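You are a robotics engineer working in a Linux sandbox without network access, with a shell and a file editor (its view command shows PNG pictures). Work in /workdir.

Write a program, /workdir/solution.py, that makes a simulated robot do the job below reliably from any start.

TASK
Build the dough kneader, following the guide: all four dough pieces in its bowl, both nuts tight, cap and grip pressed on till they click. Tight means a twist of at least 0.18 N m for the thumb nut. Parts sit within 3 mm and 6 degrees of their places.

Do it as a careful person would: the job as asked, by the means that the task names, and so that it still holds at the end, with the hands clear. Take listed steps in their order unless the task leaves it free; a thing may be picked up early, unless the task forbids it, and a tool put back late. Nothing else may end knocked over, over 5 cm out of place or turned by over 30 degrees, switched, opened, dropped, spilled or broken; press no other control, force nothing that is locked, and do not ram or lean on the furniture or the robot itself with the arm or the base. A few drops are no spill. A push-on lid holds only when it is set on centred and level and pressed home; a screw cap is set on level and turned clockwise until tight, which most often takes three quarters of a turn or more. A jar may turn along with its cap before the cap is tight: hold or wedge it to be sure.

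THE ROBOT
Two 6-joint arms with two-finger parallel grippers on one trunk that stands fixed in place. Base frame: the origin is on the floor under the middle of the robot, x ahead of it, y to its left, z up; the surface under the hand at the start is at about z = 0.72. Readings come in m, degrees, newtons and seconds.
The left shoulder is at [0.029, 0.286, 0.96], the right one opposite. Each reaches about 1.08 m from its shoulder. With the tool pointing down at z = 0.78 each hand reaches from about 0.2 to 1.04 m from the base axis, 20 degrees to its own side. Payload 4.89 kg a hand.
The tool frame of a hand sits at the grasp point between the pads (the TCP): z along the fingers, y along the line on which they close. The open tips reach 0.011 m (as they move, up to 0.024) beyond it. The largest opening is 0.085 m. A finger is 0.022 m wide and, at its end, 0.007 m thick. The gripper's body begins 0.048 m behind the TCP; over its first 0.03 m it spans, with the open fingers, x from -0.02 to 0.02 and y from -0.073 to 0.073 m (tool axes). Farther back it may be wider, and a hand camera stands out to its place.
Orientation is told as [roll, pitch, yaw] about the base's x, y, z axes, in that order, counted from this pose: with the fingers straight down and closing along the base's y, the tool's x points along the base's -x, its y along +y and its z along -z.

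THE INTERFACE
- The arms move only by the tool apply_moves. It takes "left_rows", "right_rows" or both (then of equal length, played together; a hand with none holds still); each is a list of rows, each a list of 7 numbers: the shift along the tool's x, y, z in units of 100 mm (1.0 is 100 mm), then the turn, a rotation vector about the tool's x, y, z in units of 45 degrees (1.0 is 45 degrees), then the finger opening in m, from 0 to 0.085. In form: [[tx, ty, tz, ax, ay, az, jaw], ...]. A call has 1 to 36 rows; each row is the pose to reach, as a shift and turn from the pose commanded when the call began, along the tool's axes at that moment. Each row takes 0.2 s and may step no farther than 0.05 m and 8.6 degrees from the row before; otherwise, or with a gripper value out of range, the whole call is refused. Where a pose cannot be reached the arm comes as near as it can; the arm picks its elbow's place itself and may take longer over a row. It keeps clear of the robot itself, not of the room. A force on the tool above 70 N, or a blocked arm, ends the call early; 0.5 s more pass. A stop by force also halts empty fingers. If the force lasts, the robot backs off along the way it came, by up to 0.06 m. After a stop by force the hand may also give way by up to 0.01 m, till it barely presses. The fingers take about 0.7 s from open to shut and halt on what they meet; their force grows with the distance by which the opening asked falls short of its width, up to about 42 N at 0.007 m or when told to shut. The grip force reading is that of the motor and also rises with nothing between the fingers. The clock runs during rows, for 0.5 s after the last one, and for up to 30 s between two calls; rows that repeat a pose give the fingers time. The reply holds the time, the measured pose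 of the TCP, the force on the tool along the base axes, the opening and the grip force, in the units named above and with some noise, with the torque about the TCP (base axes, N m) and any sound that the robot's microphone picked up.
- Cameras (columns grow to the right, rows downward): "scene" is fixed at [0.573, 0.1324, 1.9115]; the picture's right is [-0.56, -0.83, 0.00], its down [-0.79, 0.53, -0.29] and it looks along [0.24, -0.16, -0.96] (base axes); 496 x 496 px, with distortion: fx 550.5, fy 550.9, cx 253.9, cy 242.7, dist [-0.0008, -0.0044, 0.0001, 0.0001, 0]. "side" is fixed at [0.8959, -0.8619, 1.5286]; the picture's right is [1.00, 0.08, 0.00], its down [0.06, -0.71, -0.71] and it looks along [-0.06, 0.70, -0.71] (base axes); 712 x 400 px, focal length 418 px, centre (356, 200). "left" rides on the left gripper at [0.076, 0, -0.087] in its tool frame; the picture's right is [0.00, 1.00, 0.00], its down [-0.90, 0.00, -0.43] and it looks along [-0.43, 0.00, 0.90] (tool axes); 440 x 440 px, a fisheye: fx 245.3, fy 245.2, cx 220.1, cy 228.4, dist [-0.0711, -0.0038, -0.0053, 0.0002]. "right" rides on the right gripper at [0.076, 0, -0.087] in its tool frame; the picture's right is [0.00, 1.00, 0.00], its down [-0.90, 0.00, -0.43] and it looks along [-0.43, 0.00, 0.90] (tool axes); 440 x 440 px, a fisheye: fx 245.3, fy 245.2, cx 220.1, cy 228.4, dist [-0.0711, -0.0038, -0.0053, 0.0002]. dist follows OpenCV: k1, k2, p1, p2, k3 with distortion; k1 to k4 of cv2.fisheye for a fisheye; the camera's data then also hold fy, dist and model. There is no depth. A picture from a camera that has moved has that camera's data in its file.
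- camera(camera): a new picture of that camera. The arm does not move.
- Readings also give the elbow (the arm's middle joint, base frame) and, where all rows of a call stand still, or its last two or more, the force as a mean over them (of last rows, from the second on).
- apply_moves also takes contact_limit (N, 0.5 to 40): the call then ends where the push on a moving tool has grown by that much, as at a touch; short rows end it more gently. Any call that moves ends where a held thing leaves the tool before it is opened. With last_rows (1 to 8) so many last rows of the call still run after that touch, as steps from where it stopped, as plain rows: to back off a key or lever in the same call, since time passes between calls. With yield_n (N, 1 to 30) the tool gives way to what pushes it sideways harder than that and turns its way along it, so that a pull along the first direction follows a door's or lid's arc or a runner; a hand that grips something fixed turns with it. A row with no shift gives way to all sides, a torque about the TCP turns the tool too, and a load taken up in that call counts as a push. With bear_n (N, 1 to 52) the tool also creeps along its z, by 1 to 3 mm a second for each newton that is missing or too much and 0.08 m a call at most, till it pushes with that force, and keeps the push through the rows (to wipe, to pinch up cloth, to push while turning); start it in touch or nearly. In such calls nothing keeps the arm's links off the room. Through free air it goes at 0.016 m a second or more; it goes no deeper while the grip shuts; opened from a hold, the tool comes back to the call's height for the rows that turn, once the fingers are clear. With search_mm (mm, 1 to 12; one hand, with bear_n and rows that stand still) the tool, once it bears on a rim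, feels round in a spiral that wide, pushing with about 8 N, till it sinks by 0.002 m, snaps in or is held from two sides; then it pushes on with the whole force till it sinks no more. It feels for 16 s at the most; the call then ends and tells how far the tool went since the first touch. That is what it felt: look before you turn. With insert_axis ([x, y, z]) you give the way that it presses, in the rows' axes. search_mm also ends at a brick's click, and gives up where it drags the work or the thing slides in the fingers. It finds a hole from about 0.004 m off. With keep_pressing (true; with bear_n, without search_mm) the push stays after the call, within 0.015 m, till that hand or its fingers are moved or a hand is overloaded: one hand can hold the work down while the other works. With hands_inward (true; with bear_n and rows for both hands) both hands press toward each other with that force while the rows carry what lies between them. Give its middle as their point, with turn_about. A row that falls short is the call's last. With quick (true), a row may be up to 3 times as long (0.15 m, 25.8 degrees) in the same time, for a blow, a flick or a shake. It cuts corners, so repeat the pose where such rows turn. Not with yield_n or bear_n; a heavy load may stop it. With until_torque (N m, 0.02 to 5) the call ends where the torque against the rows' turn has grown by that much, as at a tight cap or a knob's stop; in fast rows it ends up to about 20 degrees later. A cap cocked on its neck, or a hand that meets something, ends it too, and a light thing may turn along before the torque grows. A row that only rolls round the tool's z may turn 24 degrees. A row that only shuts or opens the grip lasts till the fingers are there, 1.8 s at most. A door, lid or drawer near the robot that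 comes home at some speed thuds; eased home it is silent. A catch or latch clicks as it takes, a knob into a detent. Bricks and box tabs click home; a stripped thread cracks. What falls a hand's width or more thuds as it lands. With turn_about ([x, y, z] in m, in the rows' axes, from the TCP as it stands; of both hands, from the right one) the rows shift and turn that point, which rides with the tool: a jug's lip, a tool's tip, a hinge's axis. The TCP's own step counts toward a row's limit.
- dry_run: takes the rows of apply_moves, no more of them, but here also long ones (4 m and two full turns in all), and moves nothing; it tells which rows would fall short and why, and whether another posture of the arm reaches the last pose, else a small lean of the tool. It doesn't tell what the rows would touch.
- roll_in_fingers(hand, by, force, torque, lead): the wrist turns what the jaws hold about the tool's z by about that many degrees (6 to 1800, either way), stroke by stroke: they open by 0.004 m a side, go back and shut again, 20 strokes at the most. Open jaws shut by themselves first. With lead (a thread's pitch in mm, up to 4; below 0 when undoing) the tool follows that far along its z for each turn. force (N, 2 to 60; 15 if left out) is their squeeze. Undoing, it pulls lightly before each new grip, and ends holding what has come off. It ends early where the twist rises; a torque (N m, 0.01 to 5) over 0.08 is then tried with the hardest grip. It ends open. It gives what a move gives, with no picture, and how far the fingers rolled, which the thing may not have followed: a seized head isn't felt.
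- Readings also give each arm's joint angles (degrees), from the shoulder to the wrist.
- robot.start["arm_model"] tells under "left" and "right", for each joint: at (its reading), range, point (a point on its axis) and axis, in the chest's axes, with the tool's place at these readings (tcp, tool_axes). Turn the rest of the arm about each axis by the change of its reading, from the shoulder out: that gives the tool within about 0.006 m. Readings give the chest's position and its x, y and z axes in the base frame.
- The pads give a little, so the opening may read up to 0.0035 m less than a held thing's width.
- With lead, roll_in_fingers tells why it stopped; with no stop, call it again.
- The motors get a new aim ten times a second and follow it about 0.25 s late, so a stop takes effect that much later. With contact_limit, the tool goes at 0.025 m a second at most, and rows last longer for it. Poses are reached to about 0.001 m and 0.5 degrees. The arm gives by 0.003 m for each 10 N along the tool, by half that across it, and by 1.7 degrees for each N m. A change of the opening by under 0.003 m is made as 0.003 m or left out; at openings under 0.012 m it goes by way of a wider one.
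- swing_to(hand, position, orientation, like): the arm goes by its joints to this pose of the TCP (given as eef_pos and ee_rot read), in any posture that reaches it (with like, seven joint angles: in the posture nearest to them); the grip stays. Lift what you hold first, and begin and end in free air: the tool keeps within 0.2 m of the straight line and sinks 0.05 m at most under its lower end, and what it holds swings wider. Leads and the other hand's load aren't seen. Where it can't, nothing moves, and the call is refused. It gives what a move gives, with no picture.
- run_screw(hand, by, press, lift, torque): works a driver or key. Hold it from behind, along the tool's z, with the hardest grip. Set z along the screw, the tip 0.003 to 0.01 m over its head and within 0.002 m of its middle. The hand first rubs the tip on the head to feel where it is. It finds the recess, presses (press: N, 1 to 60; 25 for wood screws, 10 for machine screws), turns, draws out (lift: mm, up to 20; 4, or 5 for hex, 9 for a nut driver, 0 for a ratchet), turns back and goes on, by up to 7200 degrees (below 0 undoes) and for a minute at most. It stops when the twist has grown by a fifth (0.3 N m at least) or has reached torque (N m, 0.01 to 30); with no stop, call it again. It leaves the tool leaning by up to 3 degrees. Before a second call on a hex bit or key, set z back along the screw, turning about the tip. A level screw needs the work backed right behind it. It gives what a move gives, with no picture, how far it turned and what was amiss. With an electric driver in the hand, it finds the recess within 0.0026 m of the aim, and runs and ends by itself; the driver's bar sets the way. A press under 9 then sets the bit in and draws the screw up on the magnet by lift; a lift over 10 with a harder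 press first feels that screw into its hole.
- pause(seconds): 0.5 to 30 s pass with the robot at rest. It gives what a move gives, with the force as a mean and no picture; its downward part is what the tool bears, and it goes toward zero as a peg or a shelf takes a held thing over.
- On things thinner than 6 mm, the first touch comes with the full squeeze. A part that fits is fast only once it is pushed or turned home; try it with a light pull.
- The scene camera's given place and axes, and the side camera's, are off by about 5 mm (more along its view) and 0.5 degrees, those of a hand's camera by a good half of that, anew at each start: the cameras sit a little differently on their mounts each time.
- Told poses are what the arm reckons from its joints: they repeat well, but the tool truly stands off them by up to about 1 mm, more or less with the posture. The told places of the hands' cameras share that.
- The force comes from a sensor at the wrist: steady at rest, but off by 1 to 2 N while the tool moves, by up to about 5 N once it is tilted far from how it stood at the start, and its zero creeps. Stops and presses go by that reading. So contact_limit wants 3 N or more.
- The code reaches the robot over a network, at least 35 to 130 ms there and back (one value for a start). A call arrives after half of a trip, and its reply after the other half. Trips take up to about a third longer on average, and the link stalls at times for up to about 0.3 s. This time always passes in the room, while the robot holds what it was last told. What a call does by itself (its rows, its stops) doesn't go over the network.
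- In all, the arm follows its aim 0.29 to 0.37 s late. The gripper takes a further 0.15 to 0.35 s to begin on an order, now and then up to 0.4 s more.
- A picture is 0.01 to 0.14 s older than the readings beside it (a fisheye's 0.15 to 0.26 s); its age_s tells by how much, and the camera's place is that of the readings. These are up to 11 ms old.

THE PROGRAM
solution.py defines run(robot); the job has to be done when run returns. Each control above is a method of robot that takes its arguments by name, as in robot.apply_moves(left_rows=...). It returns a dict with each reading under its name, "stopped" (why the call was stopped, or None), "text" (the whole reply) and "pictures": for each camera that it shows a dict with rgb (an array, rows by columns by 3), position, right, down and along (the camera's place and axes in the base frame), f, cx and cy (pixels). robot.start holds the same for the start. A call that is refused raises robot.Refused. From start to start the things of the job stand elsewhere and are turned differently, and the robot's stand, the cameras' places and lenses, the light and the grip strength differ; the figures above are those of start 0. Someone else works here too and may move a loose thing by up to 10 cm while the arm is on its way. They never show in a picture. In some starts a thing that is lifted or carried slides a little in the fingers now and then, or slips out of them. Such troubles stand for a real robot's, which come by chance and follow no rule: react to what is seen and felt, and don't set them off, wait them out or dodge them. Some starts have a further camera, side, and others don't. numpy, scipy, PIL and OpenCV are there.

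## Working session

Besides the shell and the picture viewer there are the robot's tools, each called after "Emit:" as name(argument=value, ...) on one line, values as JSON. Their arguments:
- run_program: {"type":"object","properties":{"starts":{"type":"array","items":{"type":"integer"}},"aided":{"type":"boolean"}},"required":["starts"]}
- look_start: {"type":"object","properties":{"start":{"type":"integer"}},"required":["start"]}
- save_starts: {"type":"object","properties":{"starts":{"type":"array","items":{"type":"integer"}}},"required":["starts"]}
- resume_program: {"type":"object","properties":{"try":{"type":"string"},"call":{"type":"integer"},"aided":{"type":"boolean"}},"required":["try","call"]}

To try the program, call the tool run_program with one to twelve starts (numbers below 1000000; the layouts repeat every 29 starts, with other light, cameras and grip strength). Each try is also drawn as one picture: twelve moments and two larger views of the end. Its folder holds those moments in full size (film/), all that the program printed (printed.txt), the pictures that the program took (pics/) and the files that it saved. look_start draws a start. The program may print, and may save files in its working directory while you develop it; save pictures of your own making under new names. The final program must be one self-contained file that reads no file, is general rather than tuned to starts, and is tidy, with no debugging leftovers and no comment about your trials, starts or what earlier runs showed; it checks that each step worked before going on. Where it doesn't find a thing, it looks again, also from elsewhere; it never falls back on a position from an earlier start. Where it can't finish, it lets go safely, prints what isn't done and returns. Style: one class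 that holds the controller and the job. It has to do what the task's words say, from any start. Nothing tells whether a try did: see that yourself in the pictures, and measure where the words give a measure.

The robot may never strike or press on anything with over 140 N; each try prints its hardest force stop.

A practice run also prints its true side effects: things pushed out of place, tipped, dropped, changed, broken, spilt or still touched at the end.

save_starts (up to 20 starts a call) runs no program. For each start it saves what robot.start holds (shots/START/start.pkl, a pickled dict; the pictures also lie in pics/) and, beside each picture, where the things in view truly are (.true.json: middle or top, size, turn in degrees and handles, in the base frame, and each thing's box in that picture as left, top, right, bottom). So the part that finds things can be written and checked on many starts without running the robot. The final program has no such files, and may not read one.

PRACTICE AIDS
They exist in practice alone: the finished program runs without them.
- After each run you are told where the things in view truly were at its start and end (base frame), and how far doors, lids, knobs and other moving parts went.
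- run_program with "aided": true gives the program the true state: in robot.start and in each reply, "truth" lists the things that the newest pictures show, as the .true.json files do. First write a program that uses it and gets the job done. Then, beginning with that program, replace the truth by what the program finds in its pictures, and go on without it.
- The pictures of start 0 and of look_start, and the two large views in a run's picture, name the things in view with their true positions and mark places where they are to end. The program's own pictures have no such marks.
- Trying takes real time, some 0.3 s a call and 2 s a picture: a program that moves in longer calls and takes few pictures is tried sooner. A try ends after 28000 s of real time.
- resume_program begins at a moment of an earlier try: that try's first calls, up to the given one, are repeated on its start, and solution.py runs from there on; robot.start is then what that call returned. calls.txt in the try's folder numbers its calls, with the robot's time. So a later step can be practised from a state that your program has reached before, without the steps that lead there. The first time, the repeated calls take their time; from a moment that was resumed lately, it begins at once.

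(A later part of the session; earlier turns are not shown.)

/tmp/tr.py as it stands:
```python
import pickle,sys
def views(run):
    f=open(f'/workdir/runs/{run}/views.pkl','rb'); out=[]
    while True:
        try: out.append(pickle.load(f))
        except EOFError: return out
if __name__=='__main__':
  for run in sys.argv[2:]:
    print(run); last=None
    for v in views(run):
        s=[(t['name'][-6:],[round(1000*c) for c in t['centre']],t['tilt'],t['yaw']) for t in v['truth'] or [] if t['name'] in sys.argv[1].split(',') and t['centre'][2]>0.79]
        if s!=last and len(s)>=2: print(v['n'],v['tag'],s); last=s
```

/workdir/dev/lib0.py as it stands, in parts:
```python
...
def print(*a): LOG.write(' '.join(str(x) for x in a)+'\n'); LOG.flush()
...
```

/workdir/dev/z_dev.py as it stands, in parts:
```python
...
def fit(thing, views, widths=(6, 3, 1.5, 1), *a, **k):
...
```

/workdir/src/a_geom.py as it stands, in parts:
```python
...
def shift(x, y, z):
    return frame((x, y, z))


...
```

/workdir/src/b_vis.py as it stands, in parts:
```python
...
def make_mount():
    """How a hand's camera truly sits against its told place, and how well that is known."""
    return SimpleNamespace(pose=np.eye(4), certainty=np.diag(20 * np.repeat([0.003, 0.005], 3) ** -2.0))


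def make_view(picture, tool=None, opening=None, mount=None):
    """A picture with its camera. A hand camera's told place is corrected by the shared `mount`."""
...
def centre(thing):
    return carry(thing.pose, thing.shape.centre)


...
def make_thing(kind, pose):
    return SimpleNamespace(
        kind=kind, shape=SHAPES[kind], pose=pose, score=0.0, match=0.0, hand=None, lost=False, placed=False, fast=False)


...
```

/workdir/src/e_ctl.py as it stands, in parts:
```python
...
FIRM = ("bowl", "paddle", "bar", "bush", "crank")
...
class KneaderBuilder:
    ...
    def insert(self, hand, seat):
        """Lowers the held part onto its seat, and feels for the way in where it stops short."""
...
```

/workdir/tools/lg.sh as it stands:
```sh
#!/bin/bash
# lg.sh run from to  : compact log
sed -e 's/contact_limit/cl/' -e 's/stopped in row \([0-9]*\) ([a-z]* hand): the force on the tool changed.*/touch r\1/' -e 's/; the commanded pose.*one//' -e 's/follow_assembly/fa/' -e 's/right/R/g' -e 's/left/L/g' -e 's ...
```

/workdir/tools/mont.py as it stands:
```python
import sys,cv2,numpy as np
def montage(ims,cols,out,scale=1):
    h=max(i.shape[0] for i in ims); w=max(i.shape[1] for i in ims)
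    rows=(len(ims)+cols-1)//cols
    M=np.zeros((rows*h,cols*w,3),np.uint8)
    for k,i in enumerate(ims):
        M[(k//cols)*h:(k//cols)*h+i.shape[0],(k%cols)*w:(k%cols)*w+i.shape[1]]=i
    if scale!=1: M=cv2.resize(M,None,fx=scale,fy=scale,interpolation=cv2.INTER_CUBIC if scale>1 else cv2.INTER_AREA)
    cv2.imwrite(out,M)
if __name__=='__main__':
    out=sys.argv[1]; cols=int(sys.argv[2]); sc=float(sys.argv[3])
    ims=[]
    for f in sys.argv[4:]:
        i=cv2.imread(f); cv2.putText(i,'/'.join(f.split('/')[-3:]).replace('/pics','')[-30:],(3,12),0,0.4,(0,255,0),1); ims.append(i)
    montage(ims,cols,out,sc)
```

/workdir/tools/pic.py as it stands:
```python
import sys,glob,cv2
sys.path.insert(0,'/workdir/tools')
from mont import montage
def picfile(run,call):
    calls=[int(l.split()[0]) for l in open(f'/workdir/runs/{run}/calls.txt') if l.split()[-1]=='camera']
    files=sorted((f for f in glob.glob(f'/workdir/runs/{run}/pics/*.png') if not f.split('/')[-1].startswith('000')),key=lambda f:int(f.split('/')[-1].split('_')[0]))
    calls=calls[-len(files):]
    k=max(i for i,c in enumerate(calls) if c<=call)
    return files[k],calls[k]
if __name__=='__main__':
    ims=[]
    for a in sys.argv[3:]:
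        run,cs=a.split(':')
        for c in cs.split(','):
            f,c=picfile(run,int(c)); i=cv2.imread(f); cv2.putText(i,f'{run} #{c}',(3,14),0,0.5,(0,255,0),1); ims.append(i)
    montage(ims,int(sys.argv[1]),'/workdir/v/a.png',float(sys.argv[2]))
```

```bash
cd /workdir; tools/lg.sh 017_start3 "> insert" "zzz" | grep -v "fit fa\|fit check" | cut -c1-260; tail -1 runs/017_start3/log.txt | cut -c1-1800
```

```text
  > insert R
  > check_hold R
   # 554 camera
     held at [827.7 -163.1 940.0] lean 0.6 yaw -0 | minus truth [1.7 -0.1 1.0] tilt 1 yaw 163.0
   # 555 1545s R=2 cl=5 [827.2 -163.3 961.0] [-0.1, 0.4, 15.4] F [-0.1, 1.1, 0.2] w 26.5 f 42.3  
   # 556 1547s R=5 cl=4 [827.3 -164.3 950.8] [-0.1, 0.5, 14.9] F [0.1, 0.7, 0.8] w 26.5 f 41.7  
   # 557 1551s R=20 cl=4 [826.6 -163.6 925.2] [0.0, 0.4, 14.8] F [-0.1, 1.1, 2.6] w 26.5 f 41.3 STOP touch r20
  > let_go R
   # 558 1553s R=4 [826.6 -163.6 925.2] [0.0, 0.4, 14.9] F [0.0, 1.0, 1.1] w 38.3 f 0.0  
   # 559 1555s R=6 [826.5 -163.5 954.9] [0.0, 0.4, 14.9] F [0.2, 0.6, 0.1] w 38.3 f 0.1  
== advance grip call 559 t 1555 cpu 8 pics 12
   views till # 565
  > fa R grip
  inspect R grip placed True 0.62 at [827.1 -164.5 901.8] lean 2.9 yaw -1 | minus truth [1.1 -0.5 0.8] tilt 3 yaw 164.0
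  in_place grip True [ 0.6 -0.4  3. ] fast False
  > fasten R grip
  > press_home R grip
   # 567 1574s R=2 cl=5 [827.2 -163.0 969.5] [-0.1, 0.0, 15.0] F [0.1, 0.9, 0.7] w 0.0 f 33.8  
   # 568 1576s R=8 cl=5 [826.5 -163.6 950.5] [-0.1, 0.0, 15.0] F [-0.2, 0.9, 1.0] w 0.0 f 34.2  
   # 570 1582s L=2 cl=5 [783.5 -30.7 959.6] [-0.7, -65.3, -59.0] F [0.8, -0.5, -0.3] w 0.0 f 34.0  
   # 571 1586s L=15 cl=5 [816.3 -84.0 929.2] [0.3, -65.0, -60.6] F [0.5, -0.1, 0.0] w 0.0 f 34.2  
   # 572 1589s L=13 cl=4 [815.4 -84.9 916.5] [0.3, -65.1, -60.1] F [0.6, -0.8, 1.5] w 0.0 f 31.9 STOP touch r12
     TRUTH moved grip [3.0 -1.0 -1.0] to [828.0 -165.0 900.0] 164.0 4
   # 573 1592s L=12 bear_n=45 keep_pressing=True [817.2 -85.6 915.3] [3.0, -67.0, -62.7] F [-6.0, 12.4, 42.0] w 0.0 f 31.7  
      other F [0.2, 1.3, 0.8] [0.825, -0.1634, 0.952]
       {'kneader base': ('[822.0 -100.0 798.0]', 0), 'crank arm': ('[826.0 -133.0 882.0]', 4), 'red cap': ('[825.0 -103.0 889.0]', 3), 'wooden grip': ('[828.0 -165.0 900.0]', 4)}
   # 574 1595s R=11 cl=4 [826.4 -163.0 946.0] [-0.1, -0.1, 15.0] F [0.0, 0.7, 1.6] w 0.0 f 34.2 STOP touch r11
     TRUTH moved grip [1.0 0.0 -3.0] to [829.0 -165.0 897.0] 164.0 5
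   # 575 1598s R=12 bear_n=16 [826.7 -163.8 943.7] [-0.2, -0.4, 15.1] F [-2.3, -0.4, 15.0] w 0.0 f 34.2  heard: snap
      other F [-4.3, 10.6, 41.3] [0.8174, -0.0861, 0.9151]
       {'kneader base': ('[822.0 -100.0 798.0]', 0), 'crank arm': ('[827.0 -134.0 881.0]', 5), 'red cap': ('[825.0 -104.0 889.0]', 4), 'wooden grip': ('[829.0 -165.0 897.0]', 5)}
   # 576 1601s R=7 [828.2 -163.5 956.0] [-0.1, 0.4, 15.0] F [0.1, 0.8, 0.1] w 0.0 f 33.4  
   # 577 1603s L=6 [818.1 -86.9 916.5] [-0.9, -63.7, -58.9] F [-1.6, 8.7, 19.2] w 0.0 f 32.2  
     TRUTH moved crank [-3.0 3.0 1.0] to [824.0 -131.0 883.0] -87.0 2
     TRUTH moved cap [-3.0 3.0 0.0] to [822.0 -101.0 889.0] -22.0 1
     TRUTH moved grip [-2.0 3.0 2.0] to [826.0 -162.0 901.0] 165.0 2
   # 578 1606s L=9 [784.4 -34.9 949.8] [-1.2, -64.2, -58.8] F [0.8, -1.2, -0.4] w 0.0 f 34.1  
== advance grip call 579 t 1611 cpu 11 pics 15
   views till # 585
  > fa R grip
  inspect R grip placed True 0.63 at [827.1 -163.1 901.4] lean 2.0 yaw 0 | minus truth [1.1 -1.1 0.4] tilt 2 yaw 165.0
  in_place grip True [ 0.8 -1.   2.2] fast True
[{'name': 'kneader base', 'centre': [0.822, -0.1, 0.798], 'size': [0.25, 0.16, 0.138], 'yaw': -90.0, 'tilt': 0, 'foot_top_z': [0.729, 0.867]}, {'name': 'kneader bowl', 'centre': [0.821, -0.1, 0.789], 'size': [0
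[{'name': 'kneader base', 'centre': [0.822, -0.1, 0.798], 'size': [0.25, 0.16, 0.138], 'yaw': -90.0, 'tilt': 0, 'foot_top_z': [0.729, 0.867]}, {'name': 'kneader bowl', 'centre': [0.821, -0.1, 0.789], 'size': [0.168, 0.168, 0.08], 'yaw': -54.0, 'tilt': 0, 'foot_top_z': [0.749, 0.829]}, {'name': 'dough paddle', 'centre': [0.822, -0.101, 0.821], 'size': [0.12, 0.032, 0.136], 'yaw': -88.0, 'tilt': 1, 'foot_top_z': [0.752, 0.89]}, {'name': 'dough piece', 'centre': [0.845, -0.07, 0.769], 'size': [0.04, 0.04, 0.032], 'yaw': 108.0, 'tilt': 0, 'foot_top_z': [0.753, 0.785]}, {'name': 'dough piece', 'centre': [0.797, -0.069, 0.769], 'size': [0.04, 0.04, 0.032], 'yaw': -78.0, 'tilt': 0, 'foot_top_z': [0.753, 0.785]}, {'name': 'dough piece', 'centre': [0.851, -0.126, 0.769], 'size': [0.04, 0.04, 0.032], 'yaw': -64.0, 'tilt': 0, 'foot_top_z': [0.753, 0.785]}, {'name': 'dough piece', 'centre': [0.793, -0.129, 0.769], 'size': [0.04, 0.04, 0.032], 'yaw': -171.0, 'tilt': 0, 'foot_top_z': [0.753, 0.785]}, {'name': 'cross bar', 'centre': [0.823, -0.101, 0.849], 'size': [0.244, 0.04, 0.012], 'yaw': -90.0, 'tilt': 0, 'foot_top_z': [0.843, 0.855]}, {'name': 'brass bush', 'centre': [0.822, -0.101, 0.854], 'size': [0.034, 0.032, 0.021], 'yaw': -126.0, 'tilt': 0, 'foot_top_z': [0.844, 0.865]}, {'name': 'crank arm', 'centre': [0.824, -0.131, 0.883], 'size': [0.089, 0.026, 0.036], 'yaw': -87.0, 'tilt': 2, 'foot_top_z': [0.863, 0.903]}, {'name': 'thumb nut', 'centre': [0.822, -0.206, 0.864], 'size': [0.029, 0.029, 0.018], 'yaw': -179.0, 'tilt': 0, 'foot_top_z': [0.855, 0.873]}, {'name': 'thumb nut', 'centre': [0.822, 0.006, 0.864], 'size': [0.029, 0.029, 0.018], 'yaw': 28.0, 'tilt': 0, 'foot_top_z': [0.855, 0.873]}, {'name': 'red cap', 'centre': [0.822, -0.101, 0.889], 'size': [0.022, 0.022, 0.015]
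```

```bash
cd /workdir; tools/lg.sh 014_start0 "== advance grip" "zzz" | grep -v "fit fa\|fit check" | head -30 | cut -c1-240; echo; tools/lg.sh 014_start5 "== set_up" "== advance" | cut -c1-200
```

```text
== advance grip call 462 t 1374 cpu 94 pics 138
   views till # 469
  inspect L grip  True 0.49 at [875.4 381.8 741.4] lean 83.5 yaw 1 | minus truth [0.4 -0.2 0.4] tilt 84 yaw 169.0
  > pick L grip
  > glance L grip
   # 472 camera
     fit glance grip match 0.50 score 52 moved [0.0 -0.3 0.0] rot [ 0.  -0.3 -0. ]
   # 473 1403s L=6 cl=5 [876.0 345.5 779.7] [-0.1, 38.7, -89.1] F [1.6, -1.6, 2.3] w 38.1 f 0.1  
   # 474 1406s L=9 cl=5 [876.1 362.9 757.4] [0.4, 38.5, -88.8] F [1.8, -2.2, 2.2] w 38.1 f 0.1  
   # 475 1407s L=4 cl=3 [875.7 364.3 756.5] [-0.5, 38.3, -89.4] F [2.5, -1.9, 2.3] w 38.1 f 0.0  
   # 476 1409s L=4 [875.7 364.3 756.5] [-0.5, 38.3, -89.4] F [2.8, -1.6, 2.6] w 26.0 f 41.3  
   # 477 1411s L=5 cl=20 [875.8 364.4 771.5] [-0.5, 38.3, -89.4] F [2.1, -1.9, 1.2] w 26.0 f 42.1  
  > set_down L
   # 479 1421s L=21 [615.1 -260.1 781.1] [-0.2, -45.5, -45.4] F [-2.7, 2.4, -1.0] w 0.0 f 32.8 STOP stopped in row 21 (L hand): the held thing L the tool 
  SETBACK the part slipped out of the fingers
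== advance grip call 479 t 1421 cpu 96 pics 142
     TRUTH moved grip [-5.0 4.0 -2.0] to [626.0 -271.0 741.0] 160.0 0
   high views till # 490
   views till # 496
  inspect R grip  True 0.47 at [625.5 -270.2 742.6] lean 0.0 yaw -1 | minus truth [-0.5 0.8 1.6] tilt 0 yaw 160.0
  > pick R grip
  > glance R grip
   # 498 camera
     fit glance grip match 0.43 score 40 moved [0.0 -0.2 0.0] rot [ 0.  -0.   0.1]
   # 499 1465s R=6 cl=5 [625.8 -270.1 795.7] [0.2, 0.2, -1.2] F [0.1, 0.1, 0.4] w 38.4 f 0.1  
   # 500 1467s R=8 cl=5 [625.2 -270.2 768.8] [-0.3, 0.2, -1.2] F [-0.2, 0.4, 0.0] w 38.4 f 0.0  
   # 501 1469s R=4 cl=3 [625.2 -270.2 767.0] [0.1, 0.0, -1.2] F [0.0, -0.1, 0.1] w 38.4 f 0.0  
   # 502 1471s R=4 [625.3 -270.3 766.3] [0.1, 0.0, -1.7] F [0.0, 0.1, 0.4] w 26.3 f 41.7  
   # 503 1472s R=5 cl=20 [625.9 -270.6 781.3] [0.1, 0.0, -1.7] F [0.2, 0.0, -0.7] w 26.3 f 41.6  
  > insert R

== set_up_base  call 50 t 108 cpu 48 pics 20
   views till # 56
  inspect R base  True 0.54 at [811.9 -122.5 797.0] lean 0.5 yaw 4 | minus truth [-3.1 -0.5 -1.0] tilt 0 yaw -176.0
  > pull_base R base
  > glance R base
   # 59 camera
     fit glance base match 0.34 score 160 moved [-0.1 3.3 0.0] rot [ 0. -0.  1.]
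   # 60 159s R=3 cl=5 [771.7 -129.7 784.2] [-0.5, 15.3, 10.0] F [0.5, 0.2, -0.3] w 0.0 f 30.2  
     TRUTH moved grip [0.0 -5.0 0.0] to [906.0 225.0 741.0] -82.0 85
   # 61 162s R=14 cl=4 [772.0 -129.5 773.4] [-0.3, 15.8, 9.5] F [0.2, 0.2, 0.0] w 0.0 f 30.0 STOP touch r11
     TRUTH moved base [-4.0 -1.0 0.0] to [811.0 -123.0 798.0] -176.0 0
   # 62 165s R=13 bear_n=8 [729.6 -137.8 777.0] [-0.4, 15.3, 9.4] F [10.2, 0.4, 0.8] w 0.0 f 29.3  
   # 63 167s R=6 [738.5 -135.3 788.2] [-0.3, 15.8, 9.5] F [0.2, 0.3, -0.9] w 0.0 f 29.2  
== set_up_base  call 63 t 167 cpu 50 pics 24
   views till # 69
  inspect R base  False 0.54 at [775.2 -129.0 797.0] lean 0.5 yaw 4 | minus truth [-35.8 -6.0 -1.0] tilt 0 yaw -176.0
   high views till # 77
   views till # 83
  inspect R base  True 0.52 at [808.2 -123.8 796.8] lean 0.3 yaw 4 | minus truth [-2.8 -0.8 -1.2] tilt 0 yaw -176.0
  > pull_base R base
  > glance R base
   # 85 camera
     fit glance base match 0.36 score 182 moved [0.7 3.4 0.0] rot [ 0.  -0.   1.3]
   # 86 220s R=3 cl=5 [768.1 -123.7 784.3] [0.0, 15.8, -0.1] F [0.9, -0.2, -0.2] w 0.0 f 29.8  
   # 87 223s R=14 cl=4 [767.8 -123.6 773.6] [0.0, 15.8, -0.1] F [-0.2, -0.3, 0.4] w 0.0 f 30.0 STOP touch r11
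     TRUTH moved base [-5.0 0.0 0.0] to [806.0 -123.0 798.0] -176.0 0
   # 88 226s R=13 bear_n=8 [725.9 -123.9 778.2] [-0.1, 15.0, 0.2] F [10.6, 0.1, -0.8] w 0.0 f 29.5  
   # 89 228s R=6 [734.4 -124.5 789.0] [-0.2, 15.8, 0.1] F [0.2, -0.2, -0.3] w 0.0 f 29.9  
== set_up_base  call 89 t 228 cpu 62 pics 35
   views till # 95
  inspect R base  False 0.52 at [772.3 -123.8 796.8] lean 0.3 yaw 4 | minus truth [-33.7 -0.8 -1.2] tilt 0 yaw -176.0
   high views till # 103
   views till # 109
  inspect R base  True 0.51 at [803.9 -124.1 796.4] lean 0.3 yaw 4 | minus truth [-2.1 -1.1 -1.6] tilt 0 yaw -176.0
  > pull_base R base
  > glance R base
   # 111 camera
     fit glance base match 0.34 score 152 moved [0.6 4.1 0.0] rot [ 0.  -0.   1.6]
  SETBACK the base has moved
== set_up_base  call 111 t 281 cpu 76 pics 46
   views till # 117
  inspect R base  True 0.54 at [803.5 -123.4 796.6] lean 0.2 yaw 4 | minus truth [-2.5 -0.4 -1.4] tilt 0 yaw -176.0
  > pull_base R base
  > glance R base
   # 119 camera
     fit glance base match 0.37 score 202 moved [0.8 3.1 0.0] rot [ 0.  -0.   1.5]
   # 120 301s R=3 cl=5 [764.0 -122.8 783.4] [-0.1, 15.8, -0.2] F [0.6, 0.0, -0.4] w 0.0 f 22.0  
   # 121 303s R=13 cl=4 [763.3 -123.6 773.8] [-0.1, 15.8, -0.2] F [0.3, 0.2, 0.2] w 0.0 f 21.7 STOP touch r9
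     TRUTH moved base [-4.0 0.0 0.0] to [802.0 -123.0 798.0] -176.0 0
   # 122 306s R=12 bear_n=8 [723.1 -123.6 778.7] [-0.5, 15.9, 0.1] F [0.5, 0.3, -1.0] w 0.0 f 22.1  
   # 123 308s R=6 [734.8 -123.8 790.8] [-0.5, 15.9, 0.1] F [0.4, -0.1, -0.8] w 0.0 f 21.9  
== set_up_base  call 123 t 308 cpu 78 pics 50
   views till # 129
  inspect R base  False 0.54 at [769.3 -123.4 796.6] lean 0.2 yaw 4 | minus truth [-32.7 -0.4 -1.4] tilt 0 yaw -176.0
   high views till # 137
   views till # 143
  inspect R base  True 0.51 at [800.0 -123.4 796.6] lean 0.2 yaw 4 | minus truth [-2.0 -0.4 -1.4] tilt 0 yaw -176.0
  > pull_base R base
  > glance R base
   # 145 camera
     fit glance base match 0.35 score 171 moved [0.0 2.9 0.0] rot [ 0. -0.  1.]
   # 146 362s R=3 cl=5 [760.6 -130.3 784.0] [-0.3, 16.1, 9.9] F [0.3, 0.0, -0.1] w 0.0 f 26.8  
   # 147 364s R=14 cl=4 [760.3 -130.6 773.6] [0.1, 15.5, 10.0] F [0.3, 0.5, 0.7] w 0.0 f 25.9 STOP touch r10
     TRUTH moved base [-4.0 -1.0 0.0] to [798.0 -124.0 798.0] -176.0 0
   # 148 367s R=11 bear_n=8 [728.1 -136.6 781.4] [0.1, 14.7, 10.0] F [6.8, 1.0, 6.6] w 0.0 f 26.4  
   # 149 369s R=6 [736.7 -134.8 788.6] [0.1, 15.5, 10.0] F [0.2, 0.2, -0.7] w 0.0 f 26.8  
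== set_up_base  call 149 t 369 cpu 91 pics 61
   views till # 155
  inspect R base  False 0.51 at [773.7 -128.1 796.6] lean 0.2 yaw 4 | minus truth [-24.3 -4.1 -1.4] tilt 0 yaw -176.0
   high views till # 163
   views till # 169
  inspect R base  True 0.51 at [796.0 -124.4 797.0] lean 0.1 yaw 4 | minus truth [-2.0 -0.4 -1.0] tilt 0 yaw -176.0
  > pull_base R base
  > glance R base
   # 171 camera
     fit glance base match 0.37 score 257 moved [-0.2 1.4 0.0] rot [-0.   0.  -0.1]
   # 172 422s R=7 cl=5 [750.1 -116.0 785.4] [0.0, 0.0, -10.2] F [-0.8, 0.1, 0.3] w 0.0 f 28.3  
   # 173 425s R=14 cl=4 [750.0 -116.4 771.7] [0.0, 0.0, -9.7] F [-0.7, 0.3, 0.8] w 0.0 f 28.5 STOP touch r13
     TRUTH moved base [-21.0 3.0 0.0] to [777.0 -121.0 798.0] -176.0 0
     TRUTH moved dough [-3.0 0.0 0.0] to [642.0 260.0 740.0] -67.0 34
   # 174 428s R=11 bear_n=8 [721.6 -111.6 777.9] [0.1, -1.7, -9.7] F [22.7, -2.4, 12.1] w 0.0 f 28.6  
   # 175 430s R=6 [724.9 -112.6 781.0] [0.0, 0.0, -9.7] F [-0.8, 0.0, -0.2] w 0.0 f 28.7  
== set_up_base  call 175 t 430 cpu 102 pics 72
   views till # 181
  inspect R base  True 0.52 at [774.2 -121.1 796.6] lean 0.2 yaw 4 | minus truth [-2.8 -0.1 -1.4] tilt 0 yaw -176.0
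```

```bash
cd /workdir; for s in 0 3 5 7 11 26; do echo "-- $s"; awk '/> pick .* dough/{on=1;printf "\n"} on&&/(right|left)=4 \[/{match($0,/ w [0-9.]+ f [0-9.]+/); printf "%s%s;", substr($0,RSTART,RLENGTH), ($0~/STOP/?"!":"")} /contact_limit=20/{on=0}' runs/014_start$s/log.txt; echo; done; grep -h "in_place nut\|in_place b\|in_place p\|in_place c" runs/014_*/log.txt | sort | head -70
```

```text
-- 0

 w 38.4 f 0.7; w 35.6 f 3.1;
 w 38.4 f 0.8; w 35.6 f 2.3; w 33.9 f 4.9!;
 w 38.9 f 0.8; w 35.6 f 3.0; w 33.6 f 6.7;
 w 38.4 f 0.1; w 36.1 f 0.2!; w 32.5 f 4.7;
-- 3

 w 38.3 f 1.0; w 35.1 f 3.9;
 w 38.3 f 1.1; w 35.1 f 0.6!; w 32.1 f 5.0;
 w 36.7 f 1.1; w 45.1 f 0.0!; w 33.2 f 7.1;
 w 38.3 f 1.2; w 35.1 f 0.2!; w 32.7 f 1.1!; w 30.0 f 2.6!; w 27.3 f 1.9!; w 50.0 f 0.0;
 w 38.1 f 0.0; w 34.8 f 0.2; w 32.1 f 0.0; w 29.2 f 0.4; w 27.3 f 1.6!; w 50.0 f 0.0;
 w 38.1 f 0.0; w 34.8 f 0.1; w 31.6 f 0.0; w 29.2 f 0.5; w 25.7 f 4.6;
 w 38.1 f 0.1; w 34.0 f 1.7; w 32.4 f 3.7;
-- 5

 w 38.4 f 0.4; w 35.5 f 3.3;
 w 38.4 f 0.5; w 35.5 f 2.2; w 33.6 f 5.3;
 w 38.4 f 0.3; w 35.5 f 3.3;
 w 38.4 f 0.5; w 35.5 f 3.1;
 w 36.7 f 2.0; w 36.0 f 2.2; w 33.6 f 5.7;
-- 7

 w 38.4 f 1.0; w 35.6 f 2.9; w 33.9 f 6.1;
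 w 38.1 f 1.0; w 35.6 f 0.6!; w 33.3 f 4.4;

 w 37.2 f 2.3; w 35.6 f 0.9!; w 33.6 f 3.4;
 w 37.2 f 1.7; w 36.4 f 2.5; w 34.4 f 4.3;
 w 38.4 f 0.4; w 36.1 f 3.3;
-- 11

 w 38.4 f 0.2; w 36.0 f 2.5; w 34.1 f 5.3;
 w 38.4 f 0.4; w 36.0 f 2.6; w 34.1 f 5.9;
 w 36.9 f 1.6; w 45.0 f 0.7!; w 34.4 f 5.1;
 w 38.4 f 1.0; w 36.3 f 2.3; w 34.1 f 5.3;
 w 36.9 f 1.4; w 36.9 f 2.4!; w 33.5 f 4.7;
-- 26

 w 38.4 f 1.4; w 36.4 f 2.4; w 34.0 f 5.2;
 w 38.4 f 0.5; w 36.4 f 3.1;
 w 38.8 f 0.1; w 36.0 f 2.9; w 34.3 f 4.9;
 w 39.1 f 2.0!; w 36.0 f 3.4;
 w 36.7 f 2.3; w 36.0 f 2.9; w 34.0 f 5.5;
  in_place bar True [ 2.1 -0.5  0.4] fast False
  in_place bar True [1.  0.6 0.1] fast False
  in_place bar True [1.2 0.9 0.7] fast False
  in_place bar True [1.3 0.3 0.6] fast False
  in_place bar True [1.6 0.5 0.7] fast False
  in_place bar True [1.6 1.  0.4] fast False
  in_place bowl True [ 0.2 -0.7  0.4] fast False
  in_place bowl True [ 0.3 -1.2  0.3] fast False
  in_place bowl True [ 1.1 -0.9  0.7] fast False
  in_place bowl True [ 1.3 -0.4  0.3] fast False
  in_place bowl True [ 1.5 -1.1  0.2] fast False
  in_place bowl True [ 1.6 -0.6  0.2] fast False
  in_place bush True [ 1.  -0.6  0.2] fast False
  in_place bush True [0.8 0.  0.9] fast False
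  in_place bush True [0.9 0.6 1.2] fast False
  in_place bush True [1.  0.1 0.6] fast False
  in_place bush True [1.2 0.  1.2] fast False
  in_place cap True [ 0.2 -0.2  1.1] fast True
  in_place cap True [ 0.6 -0.2  1.2] fast True
  in_place cap True [ 0.8 -0.5  1.1] fast True
  in_place cap True [0.6 0.8 1.4] fast False
  in_place cap True [0.9 0.2 1.3] fast True
  in_place cap True [1.4 0.1 1.6] fast True
  in_place crank True [0.2 1.9 7.1] fast False
  in_place crank True [0.4 2.2 6.7] fast False
  in_place crank True [0.7 1.4 6.2] fast False
  in_place crank True [1.  2.8 3.2] fast False
  in_place crank True [1.2 1.5 6.2] fast False
  in_place nut True [ 0.7 -0.   0.1] fast True
  in_place nut True [ 0.7 -1.   0.8] fast True
  in_place nut True [ 0.9 -1.1  0.9] fast True
  in_place nut True [ 1.3 -0.3  0.5] fast True
  in_place nut True [0.3 0.3 0.5] fast False
  in_place nut True [0.3 0.3 0.8] fast True
  in_place nut True [0.3 0.3 1.1] fast True
  in_place nut True [0.5 0.1 0.8] fast True
  in_place nut True [0.6 0.5 0.2] fast True
  in_place nut True [0.7 0.2 0.8] fast True
  in_place nut True [0.8 0.3 0.9] fast True
  in_place nut True [1.1 0.3 0.9] fast True
  in_place nut True [1.1 0.7 1.6] fast True
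  in_place paddle True [ 0.1 -0.3  0.3] fast False
  in_place paddle True [ 0.2 -0.2  0.3] fast False
  in_place paddle True [ 0.3 -0.6  0.1] fast False
  in_place paddle True [ 0.3 -0.9  0.3] fast False
  in_place paddle True [ 0.7 -0.8  0.7] fast False
  in_place paddle True [0.4 0.1 0.3] fast False
```

```bash
cd /workdir; for r in 013_start11 014_start11 014_start26; do echo "-- $r"; tools/lg.sh $r "== set_up" "== advance" | awk '/> pull_base/{on=1} /^==/{on=0} on||/inspect . base/' | cut -c1-200 | head -32; done; grep -n "pull\|drag" dev/e*.py | head; grep -h "base" runs/005_start5/printed.txt | head
```

```text
-- 013_start11
  inspect R base  True 0.58 at [820.5 -49.8 798.1] lean 0.5 yaw 90 | minus truth [-1.5 0.2 0.1] tilt 0 yaw -90.0
  > pull_base R base
  > glance R base
   # 96 camera
     fit glance base match 0.41 score 316 moved [-0.5 -0.2 0.0] local [-0.2 0.5 0.0] rot [ 0.  -0.   0.1]
   # 97 233s R=3 cl=5 [773.7 -49.7 786.0] [0.2, -0.7, -0.1] F [0.2, 0.3, 0.4] w 0.0 f 26.3  
   # 98 235s R=7 cl=5 [773.9 -49.4 775.0] [0.2, -0.7, -0.1] F [0.3, 0.1, 0.8] w 0.0 f 26.5  
     TRUTH moved base [-14.0 -1.0 0.0] to [808.0 -51.0 798.0] -90.0 0
   # 99 238s R=11 cl=40 [740.4 -49.9 781.2] [0.1, -1.1, -0.2] F [6.7, -0.4, 11.8] w 0.0 f 26.6  
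   # 100 240s R=5 [747.1 -49.0 781.1] [0.1, 0.0, -0.1] F [-9.0, -0.2, 15.5] w 0.0 f 26.2  
  inspect R base  True 0.56 at [806.8 -50.4 797.9] lean 0.7 yaw 90 | minus truth [-1.2 0.6 -0.1] tilt 0 yaw -90.0
-- 014_start11
  inspect R base  True 0.58 at [820.4 -49.4 797.9] lean 0.4 yaw 90 | minus truth [-1.6 0.6 -0.1] tilt 0 yaw -90.0
  > pull_base R base
  > glance R base
   # 79 camera
     fit glance base match 0.41 score 320 moved [-0.4 -0.5 0.0] rot [ 0.  -0.   0.2]
   # 80 200s R=3 cl=5 [773.6 -49.6 785.6] [0.1, -0.7, -0.1] F [0.0, 0.0, 0.4] w 0.0 f 26.9  
   # 81 203s R=13 cl=4 [773.8 -49.1 773.2] [0.0, -0.2, -0.1] F [0.3, 0.7, 0.6] w 0.0 f 26.1 STOP touch r12
     TRUTH moved base [-22.0 0.0 0.0] to [800.0 -50.0 798.0] -90.0 0
   # 82 206s R=11 bear_n=8 [745.5 -50.1 778.3] [0.0, -1.6, 0.1] F [20.9, 0.2, 10.8] w 0.0 f 23.3  
   # 83 208s R=6 [749.3 -49.2 781.8] [-0.1, 0.0, 0.2] F [0.0, 0.7, -0.3] w 0.0 f 26.8  
  inspect R base  True 0.59 at [799.1 -49.7 797.9] lean 0.5 yaw 90 | minus truth [-0.9 0.3 -0.1] tilt 0 yaw -90.0
-- 014_start26
  inspect R base  True 0.58 at [872.0 -100.4 798.5] lean 0.3 yaw 90 | minus truth [0.0 -0.4 0.5] tilt 0 yaw -90.0
  > pull_base R base
  > glance R base
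   # 58 camera
     fit glance base match 0.52 score 511 moved [-0.2 1.2 0.0] rot [ 0.  -0.   0.1]
   # 59 155s R=19 cl=5 [831.4 -123.7 786.0] [0.0, 0.0, 30.1] F [0.2, 0.4, 0.7] w 0.0 f 31.9  
     TRUTH moved grip [-3.0 4.0 0.0] to [874.0 320.0 741.0] 115.0 85
   # 60 158s R=13 cl=4 [831.7 -123.6 773.2] [-0.2, -0.4, 30.1] F [-0.1, 0.0, 1.1] w 0.0 f 32.7 STOP touch r12
     TRUTH moved base [-26.0 -15.0 0.0] to [846.0 -115.0 798.0] -90.0 0
     TRUTH moved bowl [-2.0 -2.0 0.0] to [930.0 153.0 769.0] -90.0 0
     TRUTH moved dough [-3.0 -1.0 -3.0] to [686.0 246.0 736.0] -27.0 0
     TRUTH moved nut [-2.0 -2.0 0.0] to [1025.0 -527.0 738.0] -144.0 0
     TRUTH moved grip [-3.0 -1.0 0.0] to [871.0 319.0 741.0] 118.0 85
   # 61 162s R=16 bear_n=8 [783.9 -151.1 781.4] [-0.2, -1.0, 30.0] F [4.0, 2.4, 8.3] w 0.0 f 31.8  
   # 62 164s R=6 [792.7 -146.6 787.5] [-0.2, -0.4, 30.1] F [-0.2, 0.2, -0.1] w 0.0 f 32.1  
  inspect R base  False 0.58 at [829.5 -125.0 798.5] lean 0.3 yaw 90 | minus truth [-16.5 -10.0 0.5] tilt 0 yaw -90.0
  inspect R base  True 0.58 at [846.4 -114.9 798.2] lean 0.3 yaw 90 | minus truth [0.4 0.1 0.2] tilt 0 yaw -90.0
```

```bash
cd /workdir; grep -h "by=720" runs/014_start7/log.txt runs/014_start26/log.txt | sed -e 's/\[[^]]*\] F.* w / w /' | cut -c1-330; grep -h "inspect .* dough placed" runs/014*/log.txt | awk '{print $5,$6}' | sort | uniq -c | tr '\n' ';'; echo; grep -h "fit glance" runs/014*/log.txt | awk '{k=$3; if(!(k in m)||$5<m[k])m[k]=$5; n[k]++} END{for(k in m)print k,n[k],m[k]}' | tr '\n' ';'; grep -h "fit glance" runs/014*/log.txt | awk '$5<0.36'; grep -h "inspect" runs/014*/log.txt | awk '{v=($4=="placed")?$6:$5; ok=($4=="placed")?$5:$4; k=$3 ($4=="placed"?"P":""); if(ok=="True"&&(!(k in m)||v<m[k]))m[k]=v} END{for(k in m)print k,m[k]}' | tr '\n'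 ';'
cat > /tmp/gb.py <<'E'
import sys; sys.path.insert(0,'/workdir/tools'); sys.path.insert(0,'/tmp')
from full import *
from tr import views
from pic import picfile
def view_of(run,v):
    f,c=picfile(run,v['n']); assert c==v['n']
    p=dict(v['p'],rgb=cv2.imread(f)[:,:,::-1]); m=make_mount(); m.pose=v['mount']
    return make_view(p,v['tool'],v['w'],m)
if __name__=='__main__':
  for run in sys.argv[1:]:
    for v in views(run):
        if v['tag']!='check_hold': continue
        T=[(make_thing(k,p),pl,l,h) for k,p,pl,l,h in v['things']]
        base=T[0][0]
        if np.linalg.norm((v['tool'][:3,3]-centre(base))[:2])>0.13: continue
        held=make_thing(v['held'],v['tool']@v['in_hand']); view=view_of(run,v)
        out=[]
        for off in ((0,0),(0.012,0.012),(-0.03,0.02),(0.05,-0.05)):
            S=shift(*off,0)
            firm=[make_thing(t.kind,S@t.pose) for t,pl,l,h in T if pl and not h and t.kind in FIRM]
            b=make_thing('base',S@base.pose); c=centre(b)
            fit(b,[view],(4,2),[held],np.eye(6)[:,[0,1,5]],give=(0.003,0.005),riders=firm)
            out.append(f'{b.match:.2f}/{np.linalg.norm(centre(b)-c)*1000:.1f}')
        print(run,v['n'],v['held'],*out,flush=True)
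E
echo; OMP_NUM_THREADS=1 python /tmp/gb.py 014_start5 014_start0 014_start26
```

```text
   # 339 800s hand=right by=720 lead=1.25 torque=0.26 [907.1 -175.0 887.0]  w 42.3 f 0.1  fingers rolled: 720.0 | strokes: 6
   # 340 853s hand=right by=720 lead=1.25 torque=0.26 [907.4 -175.4 883.2]  w 43.1 f 0.1  fingers rolled: 720.0 | strokes: 6
   # 341 910s hand=right by=720 lead=1.25 torque=0.26 [909.0 -175.5 880.2]  w 42.8 f 0.1  fingers rolled: 720.0 | strokes: 6
   # 342 924s hand=right by=720 lead=1.25 torque=0.26 [908.6 -175.6 880.4]  w 40.9 f 0.0 STOP the twist at the wrist rose to the torque asked for fingers rolled: 22.0 | strokes: 2
   # 390 1075s hand=right by=720 lead=1.25 torque=0.26 [696.4 -154.7 887.9]  w 40.0 f 0.2  fingers rolled: 720.0 | strokes: 6
   # 391 1131s hand=right by=720 lead=1.25 torque=0.26 [696.1 -154.5 885.7]  w 40.9 f 0.1  fingers rolled: 720.0 | strokes: 6
   # 392 1186s hand=right by=720 lead=1.25 torque=0.26 [696.5 -154.9 882.9]  w 40.9 f 0.0  fingers rolled: 720.0 | strokes: 6
   # 393 1200s hand=right by=720 lead=1.25 torque=0.26 [696.4 -154.8 882.9]  w 40.9 f 0.1 STOP the twist at the wrist rose to the torque asked for fingers rolled: 7.0 | strokes: 2
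   # 370 905s hand=right by=720 lead=1.25 torque=0.26 [845.2 -221.0 888.4]  w 42.8 f 0.1  fingers rolled: 720.0 | strokes: 6
   # 371 959s hand=right by=720 lead=1.25 torque=0.26 [845.3 -221.2 886.7]  w 42.2 f 0.1  fingers rolled: 720.0 | strokes: 6
   # 372 1020s hand=right by=720 lead=1.25 torque=0.26 [846.0 -221.2 884.5]  w 40.8 f 0.1 STOP the twist at the wrist rose to the torque asked for fingers rolled: 691.0 | strokes: 7
   # 442 1216s hand=right by=720 lead=1.25 torque=0.26 [845.6 -8.8 887.4]  w 40.8 f 0.1  fingers rolled: 720.0 | strokes: 6
   # 443 1270s hand=right by=720 lead=1.25 torque=0.26 [845.8 -8.6 885.1]  w 40.8 f 0.1  fingers rolled: 720.0 | strokes: 6
   # 444 1326s hand=right by=720 lead=1.25 torque=0.26 [845.9 -8.7 883.5]  w 40.8 f 0.1  fingers rolled: 720.0 | strokes: 6
   # 445 1338s hand=right by=720 lead=1.25 torque=0.26 [845.9 -8.9 883.5]  w 40.8 f 0.0 STOP the twist at the wrist rose to the torque asked for fingers rolled: 1.0 | strokes: 2
      1 True 0.50;      3 True 0.58;      3 True 0.60;      1 True 0.61;      6 True 0.62;      1 True 0.63;      2 True 0.64;      1 True 0.65;      2 True 0.66;      2 True 0.68;      1 True 0.71;      1 True 0.78;
cap 7 0.53;base 8 0.34;nut 22 0.50;dough 32 0.09;bush 18 0.48;crank 5 0.60;paddle 6 0.50;bowl 6 0.55;grip 12 0.40;bar 6 0.67;     fit glance dough match 0.32 score 12 moved [1.0 3.2 0.0] rot [-0.  -0.   0.2]
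     fit glance dough match 0.31 score 11 moved [1.4 3.1 0.0] rot [-0.  -0.   0.3]
     fit glance base match 0.34 score 160 moved [-0.1 3.3 0.0] rot [ 0. -0.  1.]
     fit glance base match 0.34 score 152 moved [0.6 4.1 0.0] rot [ 0.  -0.   1.6]
     fit glance base match 0.35 score 171 moved [0.0 2.9 0.0] rot [ 0. -0.  1.]
     fit glance dough match 0.09 score -27 moved [5.0 1.4 0.0] rot [-0.   0.   0.1]
gripP 0.36;bushP 0.57;paddleP 0.44;cap 0.58;nutP 0.62;crankP 0.42;nut 0.39;base 0.51;dough 0.40;bush 0.46;barP 0.60;crank 0.51;bowlP 0.50;doughP 0.50;paddle 0.47;bowl 0.47;capP 0.58;grip 0.40;bar 0.66;
014_start5 205 bowl 0.49/0.3 0.25/1.0 0.13/2.0 0.11/0.2
014_start5 239 paddle 0.58/0.3 0.19/1.0 0.19/0.9 0.12/1.3
014_start5 427 bar 0.37/0.5 0.12/2.9 0.11/1.9 0.09/1.3
014_start5 431 bar 0.47/0.7 0.12/1.0 0.11/0.3 0.09/2.1
014_start5 477 nut 0.54/0.9 0.15/1.5 0.21/1.6 0.10/1.3
014_start5 549 nut 0.52/0.1 0.11/1.1 0.09/0.6 0.09/1.1
014_start5 580 bush 0.49/0.1 0.14/1.1 0.13/1.3 0.10/1.9
014_start5 584 bush 0.47/0.6 0.13/0.3 0.13/0.5 0.11/1.0
014_start5 609 crank 0.51/0.3 0.15/1.6 0.14/1.5 0.16/1.2
014_start5 635 cap 0.57/0.4 0.23/1.2 0.14/0.7 0.13/2.0
014_start5 721 grip 0.56/0.7 0.20/1.3 0.14/1.4 0.11/0.3
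014_start0 79 bowl 0.46/1.0 0.23/1.9 0.13/1.5 0.09/0.7
014_start0 113 paddle 0.66/0.5 0.26/1.5 0.18/1.4 0.10/0.6
014_start0 265 bar 0.41/0.5 0.10/1.5 0.09/1.1 0.07/1.2
014_start0 312 nut 0.54/0.4 0.14/1.8 0.15/0.9 0.18/0.6
014_start0 363 nut 0.59/0.5 0.11/0.9 0.09/0.4 0.12/2.0
014_start0 394 bush 0.57/0.2 0.16/0.5 0.14/1.5 0.11/0.3
014_start0 398 bush 0.55/0.5 0.17/0.1 0.16/1.5 0.11/0.9
014_start0 423 crank 0.56/0.3 0.14/0.7 0.11/0.6 0.11/0.5
014_start0 449 cap 0.63/0.4 0.22/2.0 0.16/0.5 0.10/0.2
014_start0 505 grip 0.59/0.3 0.26/2.5 0.16/0.2 0.13/0.5
014_start26 106 bowl 0.47/0.4 0.18/4.6 0.07/0.6 0.21/2.9
014_start26 139 paddle 0.65/0.4 0.22/0.3 0.12/1.5 0.10/0.7
014_start26 320 bar 0.36/0.4 0.10/2.2 0.12/2.7 0.12/1.3
014_start26 366 nut 0.54/0.9 0.19/2.2 0.12/2.1 0.14/0.9
014_start26 437 nut 0.59/0.7 0.16/1.8 0.12/0.9 0.16/3.0
014_start26 468 bush 0.58/0.2 0.17/0.8 0.10/1.0 0.12/0.8
014_start26 494 crank 0.52/0.3 0.15/0.7 0.15/1.6 0.14/1.2
014_start26 565 cap 0.60/0.7 0.16/1.3 0.12/0.2 0.12/3.1
014_start26 619 grip 0.54/0.2 0.21/1.3 0.13/0.6 0.14/0.3
```

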